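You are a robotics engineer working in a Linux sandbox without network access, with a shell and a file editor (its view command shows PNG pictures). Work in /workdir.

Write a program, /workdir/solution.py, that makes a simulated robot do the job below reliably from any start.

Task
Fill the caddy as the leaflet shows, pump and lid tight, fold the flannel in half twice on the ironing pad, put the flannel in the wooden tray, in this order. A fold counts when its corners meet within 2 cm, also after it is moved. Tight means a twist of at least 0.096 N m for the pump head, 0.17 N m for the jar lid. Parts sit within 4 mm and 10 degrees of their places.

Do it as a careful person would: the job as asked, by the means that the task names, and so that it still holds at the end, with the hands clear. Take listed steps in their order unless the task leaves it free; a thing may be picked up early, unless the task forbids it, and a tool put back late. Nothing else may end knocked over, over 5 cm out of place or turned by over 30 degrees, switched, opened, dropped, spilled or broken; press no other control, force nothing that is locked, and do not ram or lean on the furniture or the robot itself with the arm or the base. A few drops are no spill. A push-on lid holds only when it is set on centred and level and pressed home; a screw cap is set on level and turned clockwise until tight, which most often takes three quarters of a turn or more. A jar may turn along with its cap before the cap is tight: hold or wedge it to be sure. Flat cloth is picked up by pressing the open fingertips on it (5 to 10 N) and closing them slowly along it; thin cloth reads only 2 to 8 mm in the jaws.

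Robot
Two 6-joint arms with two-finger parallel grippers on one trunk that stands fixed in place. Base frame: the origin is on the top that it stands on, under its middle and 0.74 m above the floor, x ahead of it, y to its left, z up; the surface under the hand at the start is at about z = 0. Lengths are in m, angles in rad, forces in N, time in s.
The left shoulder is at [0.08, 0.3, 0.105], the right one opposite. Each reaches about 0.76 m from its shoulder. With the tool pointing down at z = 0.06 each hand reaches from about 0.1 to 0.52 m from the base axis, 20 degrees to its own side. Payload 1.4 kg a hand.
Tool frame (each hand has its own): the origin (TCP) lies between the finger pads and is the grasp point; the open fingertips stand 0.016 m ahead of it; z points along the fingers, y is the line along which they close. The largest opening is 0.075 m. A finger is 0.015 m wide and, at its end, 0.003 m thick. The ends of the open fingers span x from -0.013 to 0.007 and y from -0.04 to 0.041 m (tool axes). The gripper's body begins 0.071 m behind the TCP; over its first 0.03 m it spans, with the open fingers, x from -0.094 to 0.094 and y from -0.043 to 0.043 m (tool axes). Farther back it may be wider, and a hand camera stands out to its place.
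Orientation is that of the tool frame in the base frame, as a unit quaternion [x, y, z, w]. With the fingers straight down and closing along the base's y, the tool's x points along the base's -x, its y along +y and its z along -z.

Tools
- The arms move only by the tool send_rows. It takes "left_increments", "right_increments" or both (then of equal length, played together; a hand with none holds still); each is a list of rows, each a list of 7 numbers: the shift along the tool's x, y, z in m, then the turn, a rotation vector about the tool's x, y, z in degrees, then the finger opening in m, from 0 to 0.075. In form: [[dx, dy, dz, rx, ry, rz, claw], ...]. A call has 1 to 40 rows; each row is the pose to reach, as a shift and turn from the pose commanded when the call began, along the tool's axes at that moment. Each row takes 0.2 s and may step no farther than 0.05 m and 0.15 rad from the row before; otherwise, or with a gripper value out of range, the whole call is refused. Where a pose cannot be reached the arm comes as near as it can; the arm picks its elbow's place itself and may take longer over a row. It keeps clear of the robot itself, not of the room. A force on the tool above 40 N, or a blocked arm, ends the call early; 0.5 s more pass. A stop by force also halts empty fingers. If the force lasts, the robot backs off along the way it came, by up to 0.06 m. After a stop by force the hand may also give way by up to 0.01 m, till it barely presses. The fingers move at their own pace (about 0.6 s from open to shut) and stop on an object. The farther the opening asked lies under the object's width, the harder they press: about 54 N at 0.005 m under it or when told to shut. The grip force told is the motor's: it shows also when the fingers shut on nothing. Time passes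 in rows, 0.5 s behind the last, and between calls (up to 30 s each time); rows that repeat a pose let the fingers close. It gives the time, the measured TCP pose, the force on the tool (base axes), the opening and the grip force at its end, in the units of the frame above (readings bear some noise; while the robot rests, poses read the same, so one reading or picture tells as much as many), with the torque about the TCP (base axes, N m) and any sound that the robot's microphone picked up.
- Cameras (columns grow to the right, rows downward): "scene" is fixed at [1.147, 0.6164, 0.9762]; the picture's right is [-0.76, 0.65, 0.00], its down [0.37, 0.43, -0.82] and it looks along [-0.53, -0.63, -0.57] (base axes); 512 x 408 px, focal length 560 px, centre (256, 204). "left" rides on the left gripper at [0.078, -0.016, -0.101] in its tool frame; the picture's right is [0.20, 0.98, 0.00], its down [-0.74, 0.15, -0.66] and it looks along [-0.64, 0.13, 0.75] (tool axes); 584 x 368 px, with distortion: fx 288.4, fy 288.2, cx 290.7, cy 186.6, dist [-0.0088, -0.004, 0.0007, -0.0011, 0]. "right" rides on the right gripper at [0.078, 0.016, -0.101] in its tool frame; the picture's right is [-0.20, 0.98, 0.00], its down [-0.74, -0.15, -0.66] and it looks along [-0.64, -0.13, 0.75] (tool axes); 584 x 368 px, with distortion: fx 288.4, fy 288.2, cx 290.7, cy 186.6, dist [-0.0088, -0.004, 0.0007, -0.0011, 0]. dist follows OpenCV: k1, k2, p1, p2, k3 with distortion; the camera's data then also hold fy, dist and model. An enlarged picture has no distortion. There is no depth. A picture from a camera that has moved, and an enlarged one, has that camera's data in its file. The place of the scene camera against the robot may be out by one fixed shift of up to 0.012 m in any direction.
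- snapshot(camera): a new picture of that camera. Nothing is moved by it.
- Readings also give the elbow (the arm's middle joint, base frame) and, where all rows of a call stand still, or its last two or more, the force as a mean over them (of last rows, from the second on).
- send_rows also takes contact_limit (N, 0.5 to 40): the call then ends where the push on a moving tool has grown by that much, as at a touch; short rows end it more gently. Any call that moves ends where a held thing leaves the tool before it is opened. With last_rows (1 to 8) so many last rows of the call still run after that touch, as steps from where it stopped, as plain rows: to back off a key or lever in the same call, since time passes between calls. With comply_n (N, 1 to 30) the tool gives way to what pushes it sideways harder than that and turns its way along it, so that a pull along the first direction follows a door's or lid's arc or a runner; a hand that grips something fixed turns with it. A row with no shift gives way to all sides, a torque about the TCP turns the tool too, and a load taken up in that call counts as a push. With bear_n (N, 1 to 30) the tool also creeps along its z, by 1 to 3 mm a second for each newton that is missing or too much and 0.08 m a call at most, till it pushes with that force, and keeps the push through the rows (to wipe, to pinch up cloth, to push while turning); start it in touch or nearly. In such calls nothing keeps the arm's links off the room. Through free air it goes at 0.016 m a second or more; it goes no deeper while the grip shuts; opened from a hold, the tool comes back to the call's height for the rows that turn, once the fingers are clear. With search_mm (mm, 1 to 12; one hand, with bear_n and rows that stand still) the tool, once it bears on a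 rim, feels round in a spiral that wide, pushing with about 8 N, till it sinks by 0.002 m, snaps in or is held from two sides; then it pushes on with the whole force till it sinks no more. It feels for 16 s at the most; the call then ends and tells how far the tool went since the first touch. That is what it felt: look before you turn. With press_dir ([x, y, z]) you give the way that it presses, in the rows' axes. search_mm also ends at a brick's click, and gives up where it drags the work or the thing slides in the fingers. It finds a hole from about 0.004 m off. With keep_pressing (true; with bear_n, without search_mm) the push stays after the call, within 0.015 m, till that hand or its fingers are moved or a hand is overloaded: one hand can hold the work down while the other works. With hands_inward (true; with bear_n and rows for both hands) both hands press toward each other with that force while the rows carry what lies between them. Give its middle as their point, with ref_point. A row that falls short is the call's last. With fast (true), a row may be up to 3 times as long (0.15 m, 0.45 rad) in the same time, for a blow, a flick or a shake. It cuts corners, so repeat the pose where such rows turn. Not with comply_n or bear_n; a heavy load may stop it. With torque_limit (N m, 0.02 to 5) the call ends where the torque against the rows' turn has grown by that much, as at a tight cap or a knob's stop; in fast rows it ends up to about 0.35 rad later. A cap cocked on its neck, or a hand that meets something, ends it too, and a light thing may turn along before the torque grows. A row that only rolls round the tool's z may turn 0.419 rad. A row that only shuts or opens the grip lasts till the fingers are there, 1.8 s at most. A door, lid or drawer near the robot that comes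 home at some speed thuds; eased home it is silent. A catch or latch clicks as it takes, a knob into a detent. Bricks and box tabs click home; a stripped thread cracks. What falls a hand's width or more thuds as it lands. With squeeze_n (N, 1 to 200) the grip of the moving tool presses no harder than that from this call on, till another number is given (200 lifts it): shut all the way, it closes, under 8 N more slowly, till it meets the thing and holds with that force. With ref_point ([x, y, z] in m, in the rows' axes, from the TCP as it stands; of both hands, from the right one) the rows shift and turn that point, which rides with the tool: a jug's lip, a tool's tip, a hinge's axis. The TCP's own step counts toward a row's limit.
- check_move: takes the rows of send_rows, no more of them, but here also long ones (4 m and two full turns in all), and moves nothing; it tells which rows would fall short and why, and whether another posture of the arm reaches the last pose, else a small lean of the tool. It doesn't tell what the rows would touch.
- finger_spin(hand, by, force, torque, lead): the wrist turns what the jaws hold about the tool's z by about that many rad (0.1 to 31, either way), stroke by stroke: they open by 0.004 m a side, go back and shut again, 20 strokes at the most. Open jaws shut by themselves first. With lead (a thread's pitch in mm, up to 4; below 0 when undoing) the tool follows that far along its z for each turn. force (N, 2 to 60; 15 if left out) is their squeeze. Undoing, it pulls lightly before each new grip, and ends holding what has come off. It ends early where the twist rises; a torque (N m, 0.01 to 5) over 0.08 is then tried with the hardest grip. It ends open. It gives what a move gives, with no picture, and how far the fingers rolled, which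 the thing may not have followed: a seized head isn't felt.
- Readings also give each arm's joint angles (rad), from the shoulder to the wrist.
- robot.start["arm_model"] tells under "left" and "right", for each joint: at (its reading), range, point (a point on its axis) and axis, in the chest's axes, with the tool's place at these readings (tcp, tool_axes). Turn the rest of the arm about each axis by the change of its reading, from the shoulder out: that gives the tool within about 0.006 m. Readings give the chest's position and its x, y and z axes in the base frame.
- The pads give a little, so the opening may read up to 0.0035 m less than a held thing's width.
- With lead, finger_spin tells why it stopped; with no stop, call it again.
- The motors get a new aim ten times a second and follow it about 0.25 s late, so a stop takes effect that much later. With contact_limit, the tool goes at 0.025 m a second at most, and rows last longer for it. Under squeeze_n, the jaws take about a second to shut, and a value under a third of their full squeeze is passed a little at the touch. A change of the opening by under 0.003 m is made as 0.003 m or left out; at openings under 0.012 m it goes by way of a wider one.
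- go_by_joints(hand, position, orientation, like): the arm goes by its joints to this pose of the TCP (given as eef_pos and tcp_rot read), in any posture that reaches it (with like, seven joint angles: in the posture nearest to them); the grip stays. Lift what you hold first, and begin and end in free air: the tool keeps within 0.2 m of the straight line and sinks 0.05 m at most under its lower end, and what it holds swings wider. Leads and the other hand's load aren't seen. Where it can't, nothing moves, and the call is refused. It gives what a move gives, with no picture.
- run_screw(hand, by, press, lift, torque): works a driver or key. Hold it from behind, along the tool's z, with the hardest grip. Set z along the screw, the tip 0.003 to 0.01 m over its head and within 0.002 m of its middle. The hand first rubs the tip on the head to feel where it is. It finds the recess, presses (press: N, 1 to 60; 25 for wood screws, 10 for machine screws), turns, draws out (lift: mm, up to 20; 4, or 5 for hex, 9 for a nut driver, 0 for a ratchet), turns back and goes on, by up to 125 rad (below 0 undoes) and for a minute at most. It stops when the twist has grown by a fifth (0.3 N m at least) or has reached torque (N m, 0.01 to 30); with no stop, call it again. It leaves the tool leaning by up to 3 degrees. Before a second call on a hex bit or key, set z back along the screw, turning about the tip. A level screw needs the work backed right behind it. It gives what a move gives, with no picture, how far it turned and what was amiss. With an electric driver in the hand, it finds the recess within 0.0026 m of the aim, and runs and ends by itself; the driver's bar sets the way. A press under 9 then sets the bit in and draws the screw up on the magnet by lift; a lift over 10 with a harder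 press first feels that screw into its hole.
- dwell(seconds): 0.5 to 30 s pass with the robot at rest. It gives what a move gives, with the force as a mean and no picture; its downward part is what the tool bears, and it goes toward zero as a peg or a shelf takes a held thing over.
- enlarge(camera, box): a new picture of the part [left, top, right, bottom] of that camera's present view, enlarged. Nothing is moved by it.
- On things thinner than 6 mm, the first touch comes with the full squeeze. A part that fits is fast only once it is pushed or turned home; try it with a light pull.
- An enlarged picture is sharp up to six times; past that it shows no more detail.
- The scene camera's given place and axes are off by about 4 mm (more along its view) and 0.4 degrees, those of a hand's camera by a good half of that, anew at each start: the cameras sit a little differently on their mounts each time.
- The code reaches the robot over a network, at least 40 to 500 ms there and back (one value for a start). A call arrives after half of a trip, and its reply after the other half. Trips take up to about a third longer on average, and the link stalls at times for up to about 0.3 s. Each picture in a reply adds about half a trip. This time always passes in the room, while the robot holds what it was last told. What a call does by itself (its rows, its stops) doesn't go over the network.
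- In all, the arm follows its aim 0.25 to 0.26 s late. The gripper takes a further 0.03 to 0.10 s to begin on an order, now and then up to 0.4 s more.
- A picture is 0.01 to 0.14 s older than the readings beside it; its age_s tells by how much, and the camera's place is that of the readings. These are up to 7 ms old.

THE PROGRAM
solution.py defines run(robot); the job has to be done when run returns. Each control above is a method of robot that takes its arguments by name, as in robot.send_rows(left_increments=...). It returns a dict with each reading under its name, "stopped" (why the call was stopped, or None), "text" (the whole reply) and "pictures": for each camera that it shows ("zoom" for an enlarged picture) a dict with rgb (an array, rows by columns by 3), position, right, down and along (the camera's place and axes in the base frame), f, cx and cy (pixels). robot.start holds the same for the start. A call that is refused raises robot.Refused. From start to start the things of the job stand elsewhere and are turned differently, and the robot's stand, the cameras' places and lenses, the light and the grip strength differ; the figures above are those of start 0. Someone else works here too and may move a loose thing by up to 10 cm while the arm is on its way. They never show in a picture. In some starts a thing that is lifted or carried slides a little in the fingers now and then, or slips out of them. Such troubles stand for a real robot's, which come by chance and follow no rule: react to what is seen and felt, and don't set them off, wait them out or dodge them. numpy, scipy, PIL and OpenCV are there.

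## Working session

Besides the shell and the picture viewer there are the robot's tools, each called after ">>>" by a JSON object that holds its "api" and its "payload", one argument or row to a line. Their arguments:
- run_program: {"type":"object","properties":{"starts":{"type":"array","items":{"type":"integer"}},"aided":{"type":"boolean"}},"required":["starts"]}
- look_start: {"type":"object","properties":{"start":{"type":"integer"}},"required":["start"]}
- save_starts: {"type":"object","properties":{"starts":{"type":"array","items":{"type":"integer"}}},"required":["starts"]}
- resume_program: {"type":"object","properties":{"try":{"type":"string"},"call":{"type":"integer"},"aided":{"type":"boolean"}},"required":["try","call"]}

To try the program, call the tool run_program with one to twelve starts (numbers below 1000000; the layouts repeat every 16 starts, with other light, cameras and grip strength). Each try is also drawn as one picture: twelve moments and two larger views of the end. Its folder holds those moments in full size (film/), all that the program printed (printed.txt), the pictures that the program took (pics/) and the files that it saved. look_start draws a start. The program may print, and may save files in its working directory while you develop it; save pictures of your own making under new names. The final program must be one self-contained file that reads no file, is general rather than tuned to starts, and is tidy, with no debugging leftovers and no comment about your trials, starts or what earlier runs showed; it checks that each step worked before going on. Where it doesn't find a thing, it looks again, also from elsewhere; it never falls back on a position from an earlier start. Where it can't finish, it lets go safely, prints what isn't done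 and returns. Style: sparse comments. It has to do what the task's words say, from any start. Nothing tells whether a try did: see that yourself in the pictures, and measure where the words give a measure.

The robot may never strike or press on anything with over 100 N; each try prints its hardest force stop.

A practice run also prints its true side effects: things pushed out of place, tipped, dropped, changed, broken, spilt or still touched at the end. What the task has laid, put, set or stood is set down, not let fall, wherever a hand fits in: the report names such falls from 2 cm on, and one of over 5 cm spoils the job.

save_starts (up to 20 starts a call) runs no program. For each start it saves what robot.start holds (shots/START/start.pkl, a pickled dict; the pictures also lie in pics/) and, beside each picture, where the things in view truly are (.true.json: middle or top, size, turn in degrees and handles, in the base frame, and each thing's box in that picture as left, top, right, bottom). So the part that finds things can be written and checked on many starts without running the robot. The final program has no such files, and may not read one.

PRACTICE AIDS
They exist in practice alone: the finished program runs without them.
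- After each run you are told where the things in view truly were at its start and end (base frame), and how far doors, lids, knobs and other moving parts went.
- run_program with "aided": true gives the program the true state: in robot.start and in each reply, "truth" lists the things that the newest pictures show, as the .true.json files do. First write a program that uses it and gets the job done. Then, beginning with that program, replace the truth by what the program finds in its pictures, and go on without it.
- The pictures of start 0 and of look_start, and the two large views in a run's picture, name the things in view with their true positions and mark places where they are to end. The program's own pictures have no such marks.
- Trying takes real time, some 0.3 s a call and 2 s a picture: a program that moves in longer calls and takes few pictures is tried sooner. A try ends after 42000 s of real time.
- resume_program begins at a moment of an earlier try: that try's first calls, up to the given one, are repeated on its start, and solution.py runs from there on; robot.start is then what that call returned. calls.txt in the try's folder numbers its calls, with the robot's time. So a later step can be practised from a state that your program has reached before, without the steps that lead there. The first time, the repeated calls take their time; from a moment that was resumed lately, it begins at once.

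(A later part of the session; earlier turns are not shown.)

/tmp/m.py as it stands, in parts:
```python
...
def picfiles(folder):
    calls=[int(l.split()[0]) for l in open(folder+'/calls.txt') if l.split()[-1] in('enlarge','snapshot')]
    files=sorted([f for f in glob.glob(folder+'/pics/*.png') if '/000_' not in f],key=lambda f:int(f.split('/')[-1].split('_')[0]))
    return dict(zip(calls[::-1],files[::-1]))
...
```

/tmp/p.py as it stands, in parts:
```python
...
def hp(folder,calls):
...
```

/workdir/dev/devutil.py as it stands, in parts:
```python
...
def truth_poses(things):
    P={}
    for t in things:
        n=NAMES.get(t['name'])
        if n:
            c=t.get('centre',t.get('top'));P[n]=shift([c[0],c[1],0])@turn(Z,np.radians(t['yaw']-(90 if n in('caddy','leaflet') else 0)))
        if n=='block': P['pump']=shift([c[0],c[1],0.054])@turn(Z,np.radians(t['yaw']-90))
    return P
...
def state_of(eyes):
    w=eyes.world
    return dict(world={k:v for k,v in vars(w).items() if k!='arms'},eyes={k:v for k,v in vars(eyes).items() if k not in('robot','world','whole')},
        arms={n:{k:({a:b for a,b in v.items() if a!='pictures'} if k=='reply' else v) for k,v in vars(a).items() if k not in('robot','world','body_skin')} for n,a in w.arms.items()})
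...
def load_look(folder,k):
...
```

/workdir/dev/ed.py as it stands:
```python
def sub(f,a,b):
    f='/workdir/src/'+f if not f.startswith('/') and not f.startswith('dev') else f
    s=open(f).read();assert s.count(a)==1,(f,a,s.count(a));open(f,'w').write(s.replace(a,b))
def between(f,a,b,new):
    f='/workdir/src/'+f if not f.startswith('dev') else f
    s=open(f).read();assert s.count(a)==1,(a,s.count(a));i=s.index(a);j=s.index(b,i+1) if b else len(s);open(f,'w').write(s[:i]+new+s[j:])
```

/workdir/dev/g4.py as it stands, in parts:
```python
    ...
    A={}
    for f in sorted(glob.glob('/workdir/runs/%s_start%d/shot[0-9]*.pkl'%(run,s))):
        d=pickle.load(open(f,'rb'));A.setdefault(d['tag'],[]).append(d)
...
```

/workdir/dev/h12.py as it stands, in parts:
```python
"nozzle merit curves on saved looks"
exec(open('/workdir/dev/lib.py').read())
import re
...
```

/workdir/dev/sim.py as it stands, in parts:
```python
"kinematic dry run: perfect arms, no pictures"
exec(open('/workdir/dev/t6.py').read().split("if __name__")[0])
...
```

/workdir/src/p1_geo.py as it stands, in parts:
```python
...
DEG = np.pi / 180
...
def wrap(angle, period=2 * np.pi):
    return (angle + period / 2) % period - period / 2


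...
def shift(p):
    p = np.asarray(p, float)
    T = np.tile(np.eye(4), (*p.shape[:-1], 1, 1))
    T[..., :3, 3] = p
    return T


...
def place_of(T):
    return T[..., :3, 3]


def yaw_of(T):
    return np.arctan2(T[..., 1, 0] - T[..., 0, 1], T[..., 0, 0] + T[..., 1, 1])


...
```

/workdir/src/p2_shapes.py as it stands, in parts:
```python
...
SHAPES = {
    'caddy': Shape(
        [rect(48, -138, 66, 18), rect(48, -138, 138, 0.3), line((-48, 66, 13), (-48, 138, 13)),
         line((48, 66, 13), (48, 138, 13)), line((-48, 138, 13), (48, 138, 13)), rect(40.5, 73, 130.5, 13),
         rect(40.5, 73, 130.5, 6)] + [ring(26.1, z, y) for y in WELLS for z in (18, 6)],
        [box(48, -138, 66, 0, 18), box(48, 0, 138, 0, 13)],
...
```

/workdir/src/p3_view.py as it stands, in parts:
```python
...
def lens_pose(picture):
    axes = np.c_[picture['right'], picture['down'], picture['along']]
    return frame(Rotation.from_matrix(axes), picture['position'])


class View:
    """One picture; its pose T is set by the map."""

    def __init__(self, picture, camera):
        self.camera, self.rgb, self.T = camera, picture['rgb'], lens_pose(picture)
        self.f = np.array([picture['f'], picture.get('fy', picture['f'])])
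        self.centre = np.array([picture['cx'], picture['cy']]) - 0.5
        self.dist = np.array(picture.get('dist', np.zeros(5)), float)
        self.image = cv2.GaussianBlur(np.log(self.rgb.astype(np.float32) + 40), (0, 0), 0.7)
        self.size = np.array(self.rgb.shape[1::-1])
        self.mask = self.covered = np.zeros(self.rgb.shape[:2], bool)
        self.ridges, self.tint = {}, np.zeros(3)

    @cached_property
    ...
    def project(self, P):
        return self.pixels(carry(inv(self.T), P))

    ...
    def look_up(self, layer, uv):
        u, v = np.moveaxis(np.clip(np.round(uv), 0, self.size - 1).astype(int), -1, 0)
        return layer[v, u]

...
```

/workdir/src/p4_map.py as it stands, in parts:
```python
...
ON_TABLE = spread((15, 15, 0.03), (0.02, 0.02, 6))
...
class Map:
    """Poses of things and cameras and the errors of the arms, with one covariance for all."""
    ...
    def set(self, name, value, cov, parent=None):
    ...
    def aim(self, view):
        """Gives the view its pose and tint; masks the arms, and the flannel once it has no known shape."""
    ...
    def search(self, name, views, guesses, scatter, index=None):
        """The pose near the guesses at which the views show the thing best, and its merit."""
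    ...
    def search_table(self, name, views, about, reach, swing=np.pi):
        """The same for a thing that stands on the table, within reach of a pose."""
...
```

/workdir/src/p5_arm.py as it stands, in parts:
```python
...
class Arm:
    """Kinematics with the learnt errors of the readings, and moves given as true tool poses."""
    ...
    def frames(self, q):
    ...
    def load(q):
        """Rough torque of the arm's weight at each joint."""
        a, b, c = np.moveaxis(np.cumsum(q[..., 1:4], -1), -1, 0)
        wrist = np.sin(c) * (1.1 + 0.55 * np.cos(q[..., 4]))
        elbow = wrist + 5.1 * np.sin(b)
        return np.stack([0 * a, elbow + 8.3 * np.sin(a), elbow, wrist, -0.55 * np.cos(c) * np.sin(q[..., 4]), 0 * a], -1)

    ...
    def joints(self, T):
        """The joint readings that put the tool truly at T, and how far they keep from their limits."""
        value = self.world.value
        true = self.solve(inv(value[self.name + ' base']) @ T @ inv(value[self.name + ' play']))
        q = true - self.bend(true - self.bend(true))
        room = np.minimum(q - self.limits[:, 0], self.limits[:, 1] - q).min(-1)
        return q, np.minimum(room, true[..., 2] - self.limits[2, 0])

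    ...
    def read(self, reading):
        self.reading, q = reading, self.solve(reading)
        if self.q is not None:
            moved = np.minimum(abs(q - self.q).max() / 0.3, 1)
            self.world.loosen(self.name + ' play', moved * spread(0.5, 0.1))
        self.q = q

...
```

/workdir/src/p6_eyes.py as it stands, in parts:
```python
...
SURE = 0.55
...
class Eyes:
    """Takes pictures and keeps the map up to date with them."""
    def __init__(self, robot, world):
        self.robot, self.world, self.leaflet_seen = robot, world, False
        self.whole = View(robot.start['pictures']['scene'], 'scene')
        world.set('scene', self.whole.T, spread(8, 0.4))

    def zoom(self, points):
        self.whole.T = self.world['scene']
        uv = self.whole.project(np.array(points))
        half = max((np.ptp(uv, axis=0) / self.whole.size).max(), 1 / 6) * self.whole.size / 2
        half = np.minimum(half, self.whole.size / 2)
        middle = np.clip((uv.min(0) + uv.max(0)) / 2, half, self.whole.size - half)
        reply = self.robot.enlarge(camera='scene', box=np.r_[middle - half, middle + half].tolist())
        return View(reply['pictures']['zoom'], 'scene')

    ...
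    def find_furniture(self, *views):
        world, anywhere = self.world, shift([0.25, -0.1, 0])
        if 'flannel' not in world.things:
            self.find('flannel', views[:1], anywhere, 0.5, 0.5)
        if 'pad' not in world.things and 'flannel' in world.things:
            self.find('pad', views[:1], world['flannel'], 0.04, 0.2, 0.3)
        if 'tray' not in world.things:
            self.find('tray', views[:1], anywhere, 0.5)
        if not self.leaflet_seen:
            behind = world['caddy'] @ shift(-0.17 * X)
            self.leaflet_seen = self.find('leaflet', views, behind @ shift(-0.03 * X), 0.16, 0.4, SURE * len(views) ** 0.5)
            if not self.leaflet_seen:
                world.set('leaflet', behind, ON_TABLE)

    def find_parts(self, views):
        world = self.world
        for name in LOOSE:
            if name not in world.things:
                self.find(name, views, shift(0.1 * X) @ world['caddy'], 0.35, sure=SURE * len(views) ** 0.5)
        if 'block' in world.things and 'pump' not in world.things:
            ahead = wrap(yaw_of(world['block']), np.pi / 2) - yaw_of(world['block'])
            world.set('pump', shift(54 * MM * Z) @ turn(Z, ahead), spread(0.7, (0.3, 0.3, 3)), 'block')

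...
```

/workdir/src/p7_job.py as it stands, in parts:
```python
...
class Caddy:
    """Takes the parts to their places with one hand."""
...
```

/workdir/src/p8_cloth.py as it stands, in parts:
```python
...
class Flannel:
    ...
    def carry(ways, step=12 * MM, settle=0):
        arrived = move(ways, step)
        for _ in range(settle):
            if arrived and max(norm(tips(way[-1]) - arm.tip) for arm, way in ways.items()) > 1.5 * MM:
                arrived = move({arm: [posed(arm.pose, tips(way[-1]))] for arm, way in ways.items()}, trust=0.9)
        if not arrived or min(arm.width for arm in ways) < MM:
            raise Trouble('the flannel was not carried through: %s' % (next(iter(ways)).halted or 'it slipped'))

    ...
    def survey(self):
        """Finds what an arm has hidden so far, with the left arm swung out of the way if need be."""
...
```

```bash
cd /workdir; tail -75 runs/052_start311/calls.txt; cat /tmp/m.py /tmp/p.py; cat dev/lib.py; python - <<'E'
import json
for t in json.load(open('shots/311/pics/000_scene.true.json'))['things']: print(t['name'],t.get('centre',t.get('top')),t.get('yaw'))
E
```

```text
544 1014.1 s snapshot
545 1017.2 s send_rows
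546 1020.1 s send_rows
547 1020.5 s snapshot
548 1021.2 s snapshot
549 1022.3 s enlarge
550 1023.0 s enlarge
551 1027.7 s send_rows
552 1028.1 s snapshot
553 1028.7 s enlarge
554 1035.0 s send_rows
555 1035.4 s snapshot
556 1036.0 s snapshot
557 1037.1 s enlarge
558 1037.8 s enlarge
559 1039.4 s snapshot
560 1040.0 s snapshot
561 1041.1 s enlarge
562 1041.7 s enlarge
563 1043.5 s snapshot
564 1044.1 s snapshot
565 1045.2 s enlarge
566 1045.8 s enlarge
567 1047.6 s snapshot
568 1048.2 s snapshot
569 1049.4 s enlarge
570 1050.1 s enlarge
571 1051.9 s snapshot
572 1052.5 s snapshot
573 1053.7 s enlarge
574 1054.3 s enlarge
575 1056.2 s snapshot
576 1056.8 s snapshot
577 1058.0 s enlarge
578 1058.7 s enlarge
579 1060.3 s snapshot
580 1060.8 s snapshot
581 1062.0 s enlarge
582 1062.6 s enlarge
583 1067.9 s send_rows
584 1068.3 s snapshot
585 1068.9 s enlarge
586 1075.7 s send_rows
587 1076.1 s snapshot
588 1076.7 s enlarge
589 1082.9 s send_rows
590 1083.4 s snapshot
591 1084.0 s enlarge
592 1089.9 s send_rows
593 1090.3 s snapshot
594 1090.9 s enlarge
595 1093.6 s send_rows
596 1094.9 s send_rows
597 1096.0 s send_rows
598 1098.5 s send_rows
599 1101.2 s send_rows
600 1103.6 s send_rows
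601 1104.7 s send_rows
602 1105.9 s send_rows
603 1108.4 s send_rows
604 1110.9 s send_rows
605 1111.3 s enlarge
606 1112.8 s send_rows
607 1115.7 s send_rows
608 1117.0 s send_rows
609 1117.4 s enlarge
610 1119.1 s send_rows
611 1123.9 s send_rows
612 1125.0 s send_rows
613 1126.1 s send_rows
614 1126.6 s enlarge
615 1128.7 s send_rows
616 1131.0 s send_rows
617 1133.3 s send_rows
618 1138.9 s send_rows
import sys,glob,cv2,numpy as np
def picfiles(folder):
    calls=[int(l.split()[0]) for l in open(folder+'/calls.txt') if l.split()[-1] in('enlarge','snapshot')]
    files=sorted([f for f in glob.glob(folder+'/pics/*.png') if '/000_' not in f],key=lambda f:int(f.split('/')[-1].split('_')[0]))
    return dict(zip(calls[::-1],files[::-1]))
def mont(folder,calls,cols,size=(390,270),out='/tmp/a.jpg'):
    P=picfiles(folder);ims=[]
    for c in calls:
        if c in P:
            im=cv2.resize(cv2.imread(P[c]),size,interpolation=cv2.INTER_AREA);cv2.putText(im,'%s %d'%(folder[-3:],c),(3,14),0,.5,(0,0,255),1);ims.append(im)
    while len(ims)%cols: ims.append(0*ims[0])
    S=np.vstack([np.hstack(ims[i:i+cols]) for i in range(0,len(ims),cols)]);cv2.imwrite(out,S);return S
exec(open('/tmp/m.py').read())
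import json
from scipy.spatial.transform import Rotation as Ro
def hp(folder,calls):
    P=picfiles(folder)
    j0=json.load(open(folder+'/pics/000_right.json'))
    for c in calls:
        if c in P and ('right' in P[c] or 'left' in P[c]):
            j=json.load(open(P[c][:-3]+'json'));R=np.c_[j['right'],j['down'],j['along']]
            s=1 if 'right' in P[c] else -1
            M=np.array([[-.2*s,.98,0],[-.74,-.15*s,-.66],[-.64,-.13*s,.75]]).T
            Rt=R@M.T;p=np.array(j['position'])-Rt@[.078,.016*s,-.101]
            print(c,P[c].split('/')[-1],(p*1000).round(),'z',Rt[:,2].round(2),'y',Rt[:,1].round(2))
import glob,pickle,json,time,sys,os
exec(''.join(open(f).read() for f in sorted(glob.glob('/workdir/src/p*.py'))))
exec(open('/workdir/dev/devutil.py').read())
dispenser bottle [0.333, -0.716, 0.049] 86.0
hand cream jar [0.352, -0.552, 0.021] 91.0
tealight holder [0.409, -0.647, 0.017] 85.0
red tealight [0.414, -0.581, 0.008] 95.0
amber glass shade [0.431, -0.51, 0.028] 100.0
soap dish [0.496, -0.726, 0.008] 179.0
slatted soap rest [0.351, -0.488, 0.008] 92.0
honey soap [0.514, -0.53, 0.011] 173.0
pump head [0.327, -0.627, 0.051] 90.0
jar lid [0.41, -0.717, 0.007] 90.0
flannel [0.294, -0.261, 0.025] None
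ironing pad [0.295, -0.262, 0.022] 91.0
wooden tray [0.348, 0.072, 0.005] 123.0
bamboo caddy [0.23, -0.615, 0.009] 90.0
pump block [0.321, -0.627, 0.027] 90.0
caddy leaflet [0.011, -0.652, 0.133] 90.0
```

View /workdir/runs/052_start311/film.png

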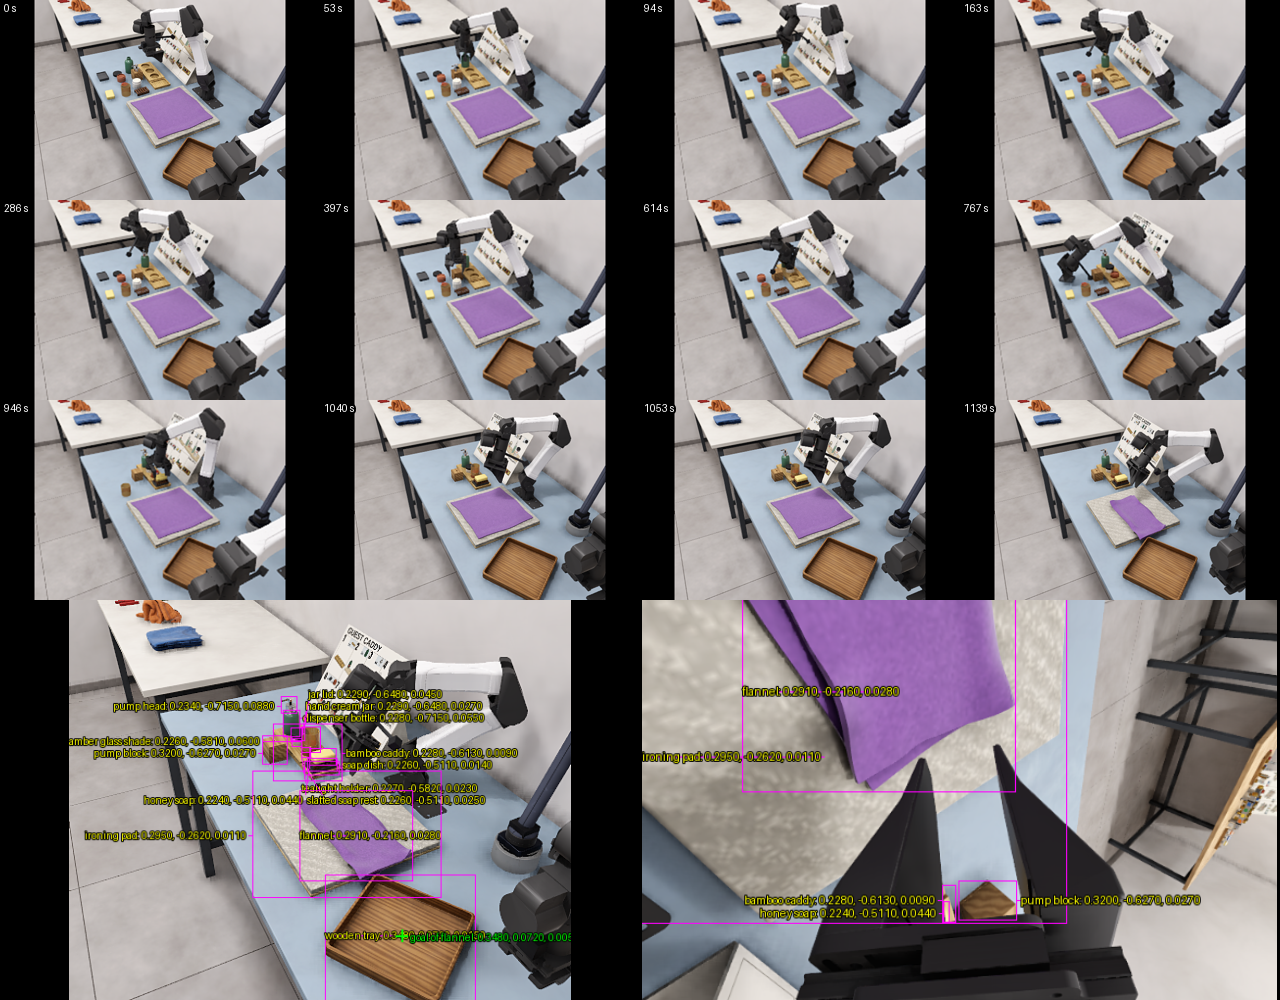

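```bash
cd /workdir; head -14 runs/052_start311/calls.txt; ls runs/052_start311/pics | head -24; cat runs/052_start311/pics/001_*.json; cat > dev/replay.py <<'E'
exec(open('/workdir/dev/lib.py').read())
exec(open('/tmp/m.py').read())
class Replay:
    class Refused(Exception): pass
    def __init__(s,folder,st):
        s.start=pickle.load(open(f'/workdir/shots/{st}/start.pkl','rb'));s.P=picfiles(folder);s.calls=sorted(s.P);s.i=0;s.arms=None
    def pic(s,c):
        j=json.load(open(s.P[c][:-3]+'json'));j['rgb']=cv2.imread(s.P[c])[:,:,::-1];return j
    def nxt(s,kind):
        while kind not in s.P[s.calls[s.i]].split('/')[-1]: s.i+=1
        s.i+=1;return s.pic(s.calls[s.i-1])
    def enlarge(s,camera,box): return {'pictures':{'zoom':s.nxt('zoom')}}
    def snapshot(s,camera): return {'pictures':{camera:s.nxt(camera)}}
def setup(folder,st):
    r=Replay(folder,st);w=Map();e=Eyes(r,w);R=Arm(r,'right',w);L=Arm(r,'left',w)
    R.go=lambda T:R.read(R.frames(R.joints(T)[0])[-1])
    return r,w,e,R,L
def report(w,st):
    P=truth_poses(json.load(open(f'/workdir/shots/{st}/pics/000_scene.true.json'))['things'])
    for n in w.things:
        if n in P: print('  %-8s'%n,(place_of(w[n])*1e3).round(),'err',((place_of(w[n])-place_of(P[n]))*1e3).round(),round(wrap(yaw_of(w[n])-yaw_of(P[n]),SHAPES[n].period or 1e-9)/DEG,1))
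        else: print('  %-8s'%n,(place_of(w[n])*1e3).round(),round(yaw_of(w[n])/DEG))
E
cat > /tmp/r1.py <<'E'
exec(open('/workdir/dev/replay.py').read())
r,w,e,R,L=setup('/workdir/runs/052_start311',311)
C=Caddy(w,e,R);C.survey();report(w,311);print(e.leaflet_seen)
pickle.dump(state_of(e),open('/tmp/s311.pkl','wb'))
E
time python /tmp/r1.py; python - <<'E'
exec(open('/tmp/p.py').read())
hp('/workdir/runs/052_start311',range(535,620))
E
```

```text
1 0.9 s enlarge
2 2.6 s enlarge
3 12.3 s send_rows
4 12.7 s enlarge
5 13.3 s snapshot
6 14.5 s snapshot
7 21.5 s send_rows
8 21.9 s enlarge
9 22.6 s snapshot
10 25.2 s send_rows
11 25.6 s enlarge
12 26.2 s snapshot
13 31.5 s send_rows
14 33.5 s send_rows
000_left.json
000_left.png
000_right.json
000_right.png
000_scene.json
000_scene.png
001_zoom.json
001_zoom.png
002_zoom.json
002_zoom.png
005_zoom.json
005_zoom.png
006_right.json
006_right.png
007_scene.json
007_scene.png
010_zoom.json
010_zoom.png
011_right.json
011_right.png
013_zoom.json
013_zoom.png
014_right.json
014_right.png
{"position": [0.7553, 0.5522, 0.7858], "right": [-0.8958, 0.4445, 0.0], "down": [0.2679, 0.5399, -0.798], "along": [-0.3547, -0.7148, -0.6027], "f": 1777.8, "cx": 301.9, "cy": 368.9, "age_s": 0.052}  caddy    [ 226. -615.   -0.] err [-4.  0. -0.] -0.0
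  flannel  [ 291. -260.   -0.] 2
  pad      [ 292. -262.    0.] err [-3.  0.  0.] -0.3
  tray     [346.  72.  -0.] err [-2.  0. -0.] -0.7
  leaflet  [   8. -493.    0.] err [ -3. 159.   0.] 0.1
  bottle   [ 329. -718.   -0.] err [-4. -2. -0.] 0.0
  lid      [ 407. -718.    0.] err [-3. -1.  0.] -0.0
  dish     [ 493. -727.    0.] err [-3. -1.  0.] 0.1
  rest     [ 347. -488.   -0.] err [-4.  0. -0.] 0.3
  holder   [ 406. -647.   -0.] err [-3. -0. -0.] -0.0
  tealight [ 410. -582.    0.] err [-4. -1.  0.] -0.0
  jar      [ 349. -551.   -0.] err [-3.  1. -0.] 0.0
  soap     [ 511. -531.   -0.] err [-3. -1. -0.] -1.3
  block    [ 317. -627.    0.] err [-4. -0.  0.] -0.2
  shade    [ 427. -511.   -0.] err [-4. -1. -0.] -0.0
  pump     [ 317. -628.   54.] err [-4. -1.  0.] 2.1
True
537 589_right.png [ 225. -587.   78.] z [ 0.09 -0.11 -0.99] y [0.87 0.49 0.02]
540 592_right.png [ 225. -587.   77.] z [ 0.07 -0.11 -0.99] y [0.87 0.49 0.01]
544 596_right.png [ 226. -587.  120.] z [ 0.07 -0.11 -0.99] y [0.87 0.49 0.01]
547 599_right.png [ 202. -338.  145.] z [ 0.22 -0.04 -0.97] y [0.64 0.76 0.11]
552 604_right.png [ 264. -304.  103.] z [ 0.66  0.05 -0.75] y [0.75 0.05 0.66]
555 607_right.png [ 201. -335.  142.] z [ 0.22 -0.03 -0.97] y [0.64 0.76 0.12]
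559 611_right.png [ 201. -335.  142.] z [ 0.22 -0.03 -0.97] y [0.64 0.76 0.12]
563 615_right.png [ 201. -335.  142.] z [ 0.22 -0.03 -0.97] y [0.64 0.76 0.12]
567 619_right.png [ 201. -335.  143.] z [ 0.22 -0.03 -0.97] y [0.64 0.76 0.12]
571 623_right.png [ 201. -335.  143.] z [ 0.22 -0.03 -0.97] y [0.64 0.76 0.12]
575 627_right.png [ 201. -335.  143.] z [ 0.22 -0.03 -0.97] y [0.64 0.76 0.12]
579 631_right.png [ 201. -335.  143.] z [ 0.22 -0.03 -0.97] y [0.64 0.76 0.12]
584 636_right.png [ 260. -305.  101.] z [ 0.65  0.05 -0.75] y [0.75 0.05 0.65]
587 639_right.png [ 432. -357.   83.] z [-0.02  0.04 -1.  ] y [ 1.    0.03 -0.02]
590 642_left.png [245. -90.  93.] z [ 0.47 -0.43 -0.77] y [ 0.59 -0.49  0.64]
593 645_left.png [ 402. -135.   90.] z [ 0.29 -0.38 -0.88] y [ 0.63  0.76 -0.12]Traceback (most recent call last):
  File "/tmp/r1.py", line 4, in <module>
    pickle.dump(state_of(e),open('/tmp/s311.pkl','wb'))
    ~~~~~~~~~~~^^^^^^^^^^^^^^^^^^^^^^^^^^^^^^^^^^^^^^^^
AttributeError: Can't get local object 'setup.<locals>.<lambda>'

real	0m10.075s
user	0m10.244s
sys	0m0.361s
```

```bash
cd /workdir; ls shots | tr '\n' ' '; python - <<'E'
exec(open('/workdir/dev/lib.py').read())
for st in sorted(map(int,os.listdir('shots'))):
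    P=truth_poses(json.load(open(f'shots/{st}/pics/000_scene.true.json'))['things'])
    s=pickle.load(open(f'shots/{st}/start.pkl','rb'))
    v=View(s['pictures']['scene'],'scene')
    w=Map()
    t=[]
    for n in ('caddy','pad','tray','leaflet','block'):
        if n in P:
            uv=v.project(carry(P[n],SHAPES[n].patches));t.append(np.median(v.look_up(v.image,uv)-SHAPES[n].colour,0))
    t=np.median(t,0)
    im=v.image.reshape(-1,3);g=im-im.mean(1,keepdims=True)
    grey=np.median(g[im.mean(1)>np.median(im.mean(1))],0)
    D=inv(P['caddy'])@P['leaflet'] if 'leaflet' in P else None
    print(st,st%16,None if D is None else ((place_of(D)*1e3).round(),round(yaw_of(D)/DEG)),'tint',(t-t.mean()).round(2),round(t.mean(),2),'grey',grey.round(2))
E
```

```text
0 1 10 11 12 13 14 15 2 3 300 303 304 307 308 311 4 5 6 7 8 9 0 0 (array([-171.,  -39.,    0.]), 0) tint [-0.06 -0.    0.06] 0.0 grey [-0.   -0.01  0.01]
1 1 (array([-240.,   58.,    0.]), -9) tint [ 0.01  0.   -0.01] -0.02 grey [ 0.05  0.01 -0.06]
2 2 (array([-242.,  -28.,    0.]), 1) tint [ 0.02  0.01 -0.03] -0.16 grey [ 0.04  0.02 -0.06]
3 3 (array([-245.,  -25.,    0.]), -9) tint [-0.02 -0.02  0.04] -0.16 grey [ 0.02 -0.   -0.01]
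4 4 (array([-208.,  -56.,    0.]), 9) tint [-0.02 -0.01  0.03] -0.27 grey [ 0.04  0.   -0.05]
5 5 (array([-228.,  -41.,    0.]), 10) tint [-0.03  0.01  0.03] 0.01 grey [ 0.01 -0.   -0.01]
6 6 (array([-165.,  -73.,    0.]), -1) tint [-0.01 -0.01  0.02] -0.12 grey [ 0.03  0.   -0.04]
7 7 (array([-219.,  -37.,    0.]), 0) tint [-0.03  0.    0.03] 0.11 grey [ 0.01  0.01 -0.02]
8 8 (array([-219.,  -55.,    0.]), 5) tint [ 0.02 -0.03  0.01] -0.21 grey [ 0.04 -0.   -0.04]
9 9 (array([-263.,   41.,    0.]), 1) tint [ 0.02  0.01 -0.03] -0.0 grey [ 0.04  0.01 -0.05]
10 10 (array([-211.,  -59.,    0.]), 0) tint [-0.04 -0.03  0.06] -0.27 grey [ 0.02  0.01 -0.03]
11 11 (array([-182.,  -26.,    0.]), 2) tint [-0.03  0.    0.03] 0.03 grey [ 0.03 -0.   -0.02]
12 12 (array([-214.,  -28.,    0.]), 0) tint [ 0.04 -0.02 -0.02] -0.22 grey [ 0.09  0.   -0.09]
13 13 (array([-180.,  -78.,    0.]), 4) tint [ 0.01 -0.03  0.01] -0.34 grey [ 0.06  0.   -0.05]
14 14 (array([-236.,  -26.,    0.]), -7) tint [ 0.01 -0.   -0.01] -0.08 grey [ 0.04  0.   -0.05]
15 15 (array([-172.,  -81.,    0.]), 1) tint [-0.04  0.    0.04] -0.0 grey [-0.  0. -0.]
300 12 (array([-214.,  -28.,    0.]), 0) tint [-0.   -0.01  0.01] -0.18 grey [ 0.02  0.   -0.02]
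303 15 (array([-172.,  -81.,    0.]), 1) tint [-0.2   0.01  0.19] 0.04 grey [-0.15  0.03  0.13]
304 0 (array([-171.,  -39.,    0.]), 0) tint [-0.04  0.01  0.03] 0.03 grey [-0.    0.02 -0.01]
307 3 (array([-245.,  -25.,    0.]), -9) tint [-0.07  0.02  0.05] -0.06 grey [-0.02  0.01  0.01]
308 4 (array([-208.,  -56.,    0.]), 9) tint [-0.   -0.    0.01] 0.02 grey [ 0.05  0.   -0.05]
311 7 (array([-219.,  -37.,    0.]), 0) tint [-0.03 -0.02  0.04] -0.07 grey [ 0.02 -0.01 -0.02]
```

View /workdir/shots/303/pics/000_scene.png

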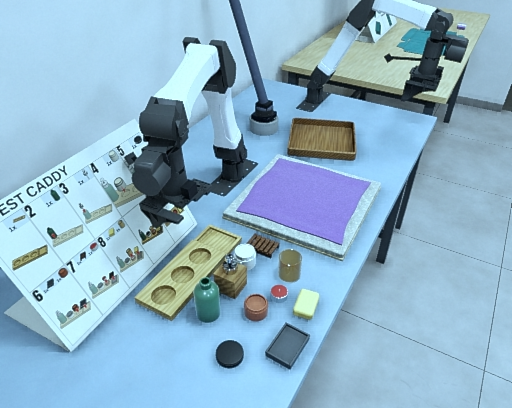

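>>> {"api": "save_starts", "payload": {
  "starts": [301,302,305,306,309,310,200,201,202,203,204,205,206,207,208,209,210,211]
}}

```text
shots/301: start.pkl, pics/000_scene.true.json, pics/000_right.true.json, pics/000_left.true.json
shots/302: start.pkl, pics/000_scene.true.json, pics/000_right.true.json, pics/000_left.true.json
shots/305: start.pkl, pics/000_scene.true.json, pics/000_right.true.json, pics/000_left.true.json
shots/306: start.pkl, pics/000_scene.true.json, pics/000_right.true.json, pics/000_left.true.json
shots/309: start.pkl, pics/000_scene.true.json, pics/000_right.true.json, pics/000_left.true.json
shots/310: start.pkl, pics/000_scene.true.json, pics/000_right.true.json, pics/000_left.true.json
shots/200: start.pkl, pics/000_scene.true.json, pics/000_right.true.json, pics/000_left.true.json
shots/201: start.pkl, pics/000_scene.true.json, pics/000_right.true.json, pics/000_left.true.json
shots/202: start.pkl, pics/000_scene.true.json, pics/000_right.true.json, pics/000_left.true.json
shots/203: start.pkl, pics/000_scene.true.json, pics/000_right.true.json, pics/000_left.true.json
shots/204: start.pkl, pics/000_scene.true.json, pics/000_right.true.json, pics/000_left.true.json
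shots/205: start.pkl, pics/000_scene.true.json, pics/000_right.true.json, pics/000_left.true.json
shots/206: start.pkl, pics/000_scene.true.json, pics/000_right.true.json, pics/000_left.true.json
shots/207: start.pkl, pics/000_scene.true.json, pics/000_right.true.json, pics/000_left.true.json
shots/208: start.pkl, pics/000_scene.true.json, pics/000_right.true.json, pics/000_left.true.json
shots/209: start.pkl, pics/000_scene.true.json, pics/000_right.true.json, pics/000_left.true.json
shots/210: start.pkl, pics/000_scene.true.json, pics/000_right.true.json, pics/000_left.true.json
shots/211: start.pkl, pics/000_scene.true.json, pics/000_right.true.json, pics/000_left.true.json
```

```bash
cd /workdir; cp -r src src_bak_053; cat > /tmp/t1.py <<'E'
exec(open('/workdir/dev/lib.py').read())
for D in sorted(glob.glob('runs/045_*'))[:12]:
    ks=sorted(int(f[-7:-4]) for f in glob.glob(D+'/look*.pkl'))
    T={}
    for k in ks[3:40:6]+ks[-22:]:
        try: w,e,R,L,vs,tr=load_look(D,k)
        except Exception as ex: continue
        for v in vs:
            w.aim(v);T.setdefault(v.camera,[]).append(v.tint-v.tint.mean())
    print(D[-3:],' | '.join('%s %d %s sd %s'%(c[:2],len(t),np.mean(t,0).round(2),np.std(t,0).round(2)) for c,t in sorted(T.items())))
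E
time python /tmp/t1.py
```

```text
132 le 4 [-0.  0.  0.] sd [0.01 0.01 0.01] | ri 20 [-0.    0.02 -0.02] sd [0.02 0.03 0.04] | sc 29 [ 0.    0.01 -0.01] sd [0.01 0.02 0.01]
133 le 4 [-0.02  0.    0.02] sd [0.02 0.   0.02] | ri 20 [-0.03  0.02  0.  ] sd [0.03 0.03 0.03] | sc 29 [ 0.01  0.   -0.02] sd [0.02 0.02 0.02]
134 le 4 [-0.  0. -0.] sd [0.   0.01 0.  ] | ri 20 [ 0.03  0.01 -0.04] sd [0.03 0.04 0.04] | sc 29 [ 0.01  0.01 -0.01] sd [0.01 0.01 0.02]
135 le 4 [ 0.02  0.02 -0.03] sd [0.01 0.02 0.03] | ri 20 [ 0.03  0.03 -0.05] sd [0.03 0.04 0.05] | sc 29 [ 0.03  0.01 -0.05] sd [0.02 0.02 0.03]
136 le 4 [-0.06  0.02  0.03] sd [0.01 0.02 0.02] | ri 20 [-0.01  0.01 -0.01] sd [0.02 0.02 0.02] | sc 29 [ 0.02  0.01 -0.03] sd [0.01 0.01 0.01]
137 le 4 [-0.03  0.01  0.02] sd [0.02 0.01 0.02] | ri 20 [ 0.    0.03 -0.03] sd [0.03 0.04 0.04] | sc 29 [ 0.    0.01 -0.01] sd [0.01 0.02 0.01]
138 le 4 [ 0.  0. -0.] sd [0.   0.   0.01] | ri 20 [-0.    0.03 -0.03] sd [0.02 0.04 0.04] | sc 29 [-0.    0.01 -0.01] sd [0.01 0.02 0.02]
139 le 4 [ 0.01  0.01 -0.01] sd [0.01 0.01 0.02] | ri 20 [ 0.    0.01 -0.01] sd [0.02 0.03 0.02] | sc 29 [ 0.02 -0.   -0.02] sd [0.01 0.02 0.02]
140 le 4 [ 0.    0.01 -0.02] sd [0.   0.01 0.02] | ri 20 [ 0.03  0.03 -0.06] sd [0.03 0.03 0.05] | sc 29 [ 0.02  0.02 -0.04] sd [0.02 0.02 0.02]
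141 le 4 [-0.01  0.02 -0.  ] sd [0.03 0.02 0.02] | ri 20 [ 0.02  0.02 -0.04] sd [0.02 0.04 0.04] | sc 29 [-0.01  0.03 -0.02] sd [0.02 0.02 0.02]
142 le 4 [-0.04 -0.    0.05] sd [0.04 0.02 0.06] | ri 20 [-0.01  0.02 -0.01] sd [0.03 0.04 0.02] | sc 29 [ 0.    0.03 -0.03] sd [0.03 0.03 0.02]
143 le 4 [ 0.01 -0.01 -0.  ] sd [0.02 0.01 0.01] | ri 20 [-0.    0.03 -0.03] sd [0.04 0.04 0.04] | sc 29 [ 0.01  0.01 -0.01] sd [0.01 0.01 0.02]
real	0m33.864s
user	0m30.884s
sys	0m0.697s
```

```bash
cd /workdir; python - <<'E'
exec(open('/workdir/dev/lib.py').read())
ims=[]
for st in [303,307,0,12,200,203,206,209]:
    s=pickle.load(open(f'shots/{st}/start.pkl','rb'))
    col=[cv2.resize(s['pictures'][c]['rgb'][:,:,::-1],(200,140),interpolation=cv2.INTER_AREA) for c in ('scene','right','left')]
    ims.append(np.vstack(col))
cv2.imwrite('/tmp/a.jpg',np.hstack(ims))
for st in sorted(map(int,os.listdir('shots'))):
    s=pickle.load(open(f'shots/{st}/start.pkl','rb'));o=[]
    P=truth_poses(json.load(open(f'shots/{st}/pics/000_scene.true.json'))['things'])
    v=View(s['pictures']['scene'],'scene');t=[]
    for n in ('caddy','pad','tray','leaflet','block'):
        if n in P:
            uv=v.project(carry(P[n],SHAPES[n].patches));t.append(np.median(v.look_up(v.image,uv)-SHAPES[n].colour,0))
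    t=np.median(t,0)
    im=v.image.reshape(-1,3);g=im-im.mean(1,keepdims=True)
    grey=np.median(g[im.mean(1)>np.median(im.mean(1))],0)
    for c in ('right','left'):
        im=View(s['pictures'][c],c).image;f=im[-40:,230:350].reshape(-1,3);o.append((np.median(f-f.mean(1,keepdims=True),0)).round(2))
    if st>=200: print(st,'tint',(t-t.mean()).round(2),'grey-err',(grey-(t-t.mean())).round(2),o)
E
```

```text
200 tint [ 0.03 -0.03  0.  ] grey-err [ 0.05  0.03 -0.07] [array([ 0.06,  0.01, -0.07], dtype=float32), array([ 0.03, -0.  , -0.03], dtype=float32)]
201 tint [-0.03  0.02  0.01] grey-err [ 0.07 -0.02 -0.05] [array([ 0.03,  0.01, -0.04], dtype=float32), array([-0.01,  0.01, -0.  ], dtype=float32)]
202 tint [-0.07  0.01  0.06] grey-err [ 0.05  0.   -0.05] [array([ 0.05,  0.01, -0.06], dtype=float32), array([ 0.03,  0.  , -0.03], dtype=float32)]
203 tint [ 0.    0.01 -0.01] grey-err [ 0.03 -0.   -0.03] [array([ 0.06, -0.  , -0.06], dtype=float32), array([ 0.02,  0.  , -0.03], dtype=float32)]
204 tint [-0.01 -0.01  0.02] grey-err [ 0.04  0.   -0.04] [array([ 0.04,  0.01, -0.05], dtype=float32), array([ 0.01, -0.  , -0.01], dtype=float32)]
205 tint [-0.01 -0.    0.02] grey-err [ 0.04  0.01 -0.05] [array([ 0.03,  0.01, -0.04], dtype=float32), array([ 0.01,  0.01, -0.01], dtype=float32)]
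206 tint [-0.09 -0.    0.09] grey-err [ 0.07  0.   -0.08] [array([ 0.02,  0.01, -0.03], dtype=float32), array([ 0.01, -0.  , -0.  ], dtype=float32)]
207 tint [-0.04 -0.    0.04] grey-err [ 0.04  0.   -0.04] [array([ 0.01,  0.01, -0.03], dtype=float32), array([-0.02,  0.  ,  0.01], dtype=float32)]
208 tint [-0.07 -0.01  0.08] grey-err [ 0.06  0.01 -0.07] [array([ 0.01,  0.  , -0.02], dtype=float32), array([ 0.01, -0.01,  0.  ], dtype=float32)]
209 tint [-0.02  0.01  0.01] grey-err [ 0.04  0.   -0.04] [array([ 0.07,  0.01, -0.08], dtype=float32), array([ 0.03,  0.  , -0.03], dtype=float32)]
210 tint [-0.   -0.01  0.02] grey-err [ 0.03  0.01 -0.03] [array([ 0.03, -0.01, -0.02], dtype=float32), array([ 0.01, -0.01,  0.  ], dtype=float32)]
211 tint [-0.05 -0.01  0.06] grey-err [ 0.06  0.01 -0.07] [array([ 0.04,  0.01, -0.05], dtype=float32), array([ 0.01,  0.  , -0.01], dtype=float32)]
300 tint [-0.   -0.01  0.01] grey-err [ 0.03  0.01 -0.04] [array([ 0.06,  0.  , -0.06], dtype=float32), array([ 0.  ,  0.  , -0.01], dtype=float32)]
301 tint [-0.06 -0.03  0.08] grey-err [ 0.06  0.03 -0.09] [array([ 0.02,  0.01, -0.03], dtype=float32), array([-0.02,  0.  ,  0.01], dtype=float32)]
302 tint [ 0.05  0.01 -0.06] grey-err [ 0.03 -0.   -0.03] [array([ 0.08,  0.01, -0.09], dtype=float32), array([ 0.08,  0.01, -0.09], dtype=float32)]
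303 tint [-0.2   0.01  0.19] grey-err [ 0.05  0.02 -0.06] [array([ 0.03,  0.  , -0.03], dtype=float32), array([ 0.01, -0.  , -0.01], dtype=float32)]
304 tint [-0.04  0.01  0.03] grey-err [ 0.04  0.   -0.04] [array([ 0.03,  0.02, -0.05], dtype=float32), array([ 0.02,  0.  , -0.03], dtype=float32)]
305 tint [-0.02 -0.01  0.03] grey-err [ 0.04  0.01 -0.05] [array([ 0.03,  0.01, -0.05], dtype=float32), array([ 0.02, -0.01, -0.02], dtype=float32)]
306 tint [-0.01  0.    0.01] grey-err [ 0.03 -0.01 -0.03] [array([ 0.05, -0.01, -0.04], dtype=float32), array([ 0.03, -0.01, -0.02], dtype=float32)]
307 tint [-0.07  0.02  0.05] grey-err [ 0.05 -0.   -0.04] [array([ 0.01,  0.  , -0.02], dtype=float32), array([ 0., -0., -0.], dtype=float32)]
308 tint [-0.   -0.    0.01] grey-err [ 0.05  0.   -0.05] [array([ 0.06, -0.  , -0.06], dtype=float32), array([-0.02,  0.  ,  0.01], dtype=float32)]
309 tint [-0.08  0.01  0.07] grey-err [ 0.08 -0.   -0.07] [array([ 0.06,  0.01, -0.06], dtype=float32), array([-0.  ,  0.01, -0.  ], dtype=float32)]
310 tint [-0.1  -0.05  0.15] grey-err [ 0.1   0.02 -0.13] [array([ 0.07, -0.01, -0.06], dtype=float32), array([ 0.02, -0.01, -0.01], dtype=float32)]
311 tint [-0.03 -0.02  0.04] grey-err [ 0.05  0.01 -0.06] [array([ 0.02,  0.  , -0.03], dtype=float32), array([ 0.  , -0.01,  0.01], dtype=float32)]
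```

View /tmp/a.jpg

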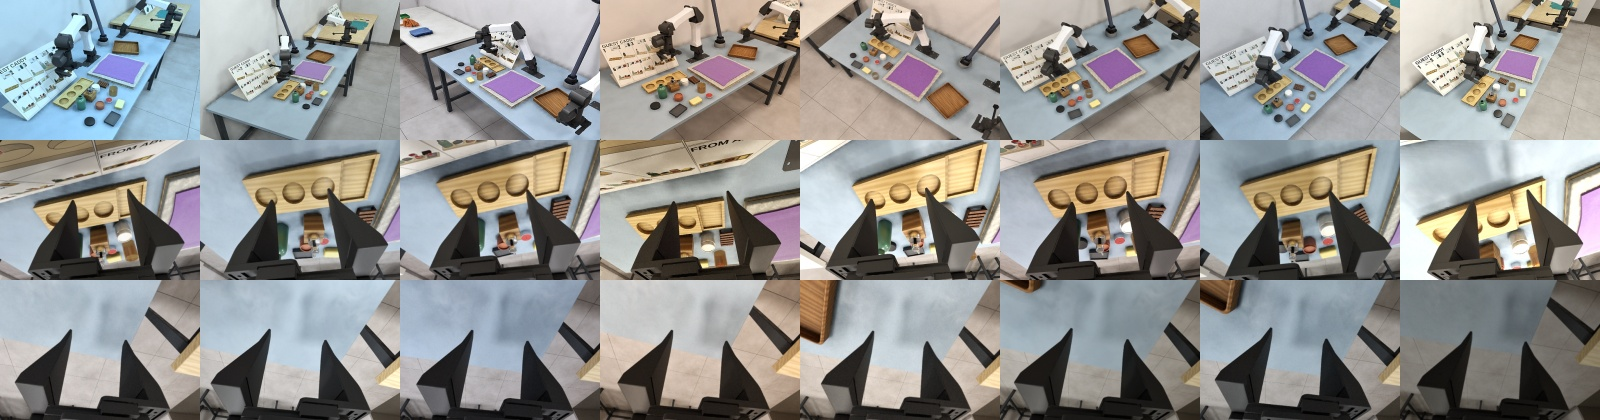

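```bash
cd /workdir; cat > /tmp/e1.py <<'E'
exec(open('/workdir/dev/ed.py').read())
sub('p3_view.py','''class View:
    """One picture; its pose T is set by the map."""

    def __init__(self, picture, camera):
        self.camera, self.rgb, self.T = camera, picture['rgb'], lens_pose(picture)
''','''def white_balance(rgb):
    """The gains that make the brighter half of a picture of the room the warm grey of its walls."""
    logs = np.log(rgb.reshape(-1, 3) + 1.0)
    light = logs.mean(1)
    return np.exp((0.055, 0.005, -0.06) - np.median((logs - light[:, None])[light > np.median(light)], 0))


class View:
    """One picture; its pose T is set by the map."""

    def __init__(self, picture, camera, gains=1):
        self.camera, self.rgb, self.T = camera, picture['rgb'] * gains, lens_pose(picture)
''')
sub('p6_eyes.py','''        self.robot, self.world, self.leaflet_seen = robot, world, False
        self.whole = View(robot.start['pictures']['scene'], 'scene')
''','''        self.robot, self.world = robot, world
        self.gains = white_balance(robot.start['pictures']['scene']['rgb'])
        self.whole = View(robot.start['pictures']['scene'], 'scene', self.gains)
''')
sub('p6_eyes.py',"View(reply['pictures']['zoom'], 'scene')","View(reply['pictures']['zoom'], 'scene', self.gains)")
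sub('p6_eyes.py',"['pictures']['scene'], 'scene')\n\n    def bench","['pictures']['scene'], 'scene', self.gains)\n\n    def bench")
between('p6_eyes.py',"        if not self.leaflet_seen:","    def find_parts",'''        self.find_leaflet(views)

    def find_leaflet(self, views):
        """It stands behind the caddy, where the arm may hide one of its ends, so that each new sight of it counts."""
        world = self.world
        behind = world['caddy'] @ shift(-0.21 * X)
        if 'leaflet' not in world.things:
            world.set('leaflet', behind, ON_TABLE)
        T, merit = world.search_table('leaflet', views, behind, 0.11, 0.3)
        known = world.search('leaflet', views, world['leaflet'][None], np.zeros(6))[1]
        if merit > max(known + 0.02, 0.7 * SURE * len(views) ** 0.5):
            world.set('leaflet', T, ON_TABLE)

''')
E
cat dev/ed.py; python /tmp/e1.py; sed -n '/def find_furniture/,/def find_parts/p' src/p6_eyes.py
cat > /tmp/r1.py <<'E'
exec(open('/workdir/dev/replay.py').read())
for st in map(int,sys.argv[1:]):
    r,w,e,R,L=setup('/workdir/runs/%s_start%d'%('052' if st>=300 else '048',st),st)
    P=truth_poses(json.load(open(f'/workdir/shots/{st}/pics/000_scene.true.json'))['things'])
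    err=lambda n:((place_of(w[n])-place_of(P[n]))*1e3).round()[:2]
    log=[];fl=e.find_leaflet;stb=w.search_table
    def f(views): fl(views);log.append(err('leaflet'))
    def g(name,*a,**k):
        T,m=stb(name,*a,**k)
        if name=='leaflet': log.append('(%.2f %s)'%(m,((place_of(T)-place_of(P[name]))*1e3).round()[:2]))
        return T,m
    e.find_leaflet=f;w.search_table=g
    try: Caddy(w,e,R).survey()
    except Exception as ex: print('EXC',repr(ex))
    print(st,e.gains.round(2),*log,'worst',max((norm(err(n)-err('caddy')).round(),n) for n in w.things if n in P and n!='leaflet'),len(w.things),flush=True)
E
(python /tmp/r1.py 300 301 302 303 304 305 306 307 308 309 310 311 > /tmp/o1 2>&1 &  python /tmp/r1.py 200 201 202 203 204 205 206 207 208 209 210 211 > /tmp/o2 2>&1; wait); cat /tmp/o1 /tmp/o2
```

```text
def sub(f,a,b):
    f='/workdir/src/'+f if not f.startswith('/') and not f.startswith('dev') else f
    s=open(f).read();assert s.count(a)==1,(f,a,s.count(a));open(f,'w').write(s.replace(a,b))
def between(f,a,b,new):
    f='/workdir/src/'+f if not f.startswith('dev') else f
    s=open(f).read();assert s.count(a)==1,(a,s.count(a));i=s.index(a);j=s.index(b,i+1) if b else len(s);open(f,'w').write(s[:i]+new+s[j:])
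    def find_furniture(self, *views):
        world, anywhere = self.world, shift([0.25, -0.1, 0])
        if 'flannel' not in world.things:
            self.find('flannel', views[:1], anywhere, 0.5, 0.5)
        if 'pad' not in world.things and 'flannel' in world.things:
            self.find('pad', views[:1], world['flannel'], 0.04, 0.2, 0.3)
        if 'tray' not in world.things:
            self.find('tray', views[:1], anywhere, 0.5)
        if not self.leaflet_seen:
            behind = world['caddy'] @ shift(-0.17 * X)
            self.leaflet_seen = self.find('leaflet', views, behind @ shift(-0.03 * X), 0.16, 0.4, SURE * len(views) ** 0.5)
            if not self.leaflet_seen:
                world.set('leaflet', behind, ON_TABLE)

    def find_parts(self, views):
Traceback (most recent call last):
  File "/tmp/r1.py", line 6, in <module>
    log=[];fl=e.find_leaflet;stb=w.search_table
              ^^^^^^^^^^^^^^
AttributeError: 'Eyes' object has no attribute 'find_leaflet'
Traceback (most recent call last):
  File "/tmp/r1.py", line 6, in <module>
    log=[];fl=e.find_leaflet;stb=w.search_table
              ^^^^^^^^^^^^^^
AttributeError: 'Eyes' object has no attribute 'find_leaflet'Traceback (most recent call last):
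  File "/tmp/e1.py", line 28, in <module>
    between('p6_eyes.py',"        if not self.leaflet_seen:","    def find_parts",'''        self.find_leaflet(views)
    ~~~~~~~^^^^^^^^^^^^^^^^^^^^^^^^^^^^^^^^^^^^^^^^^^^^^^^^^^^^^^^^^^^^^^^^^^^^^^^^^^^^^^^^^^^^^^^^^^^^^^^^^^^^^^^^^^
    
    
    ...<10 lines>...
    
    
    ''')
    ^^^^
  File "<string>", line 6, in between
AssertionError: ('        if not self.leaflet_seen:', 2)
```

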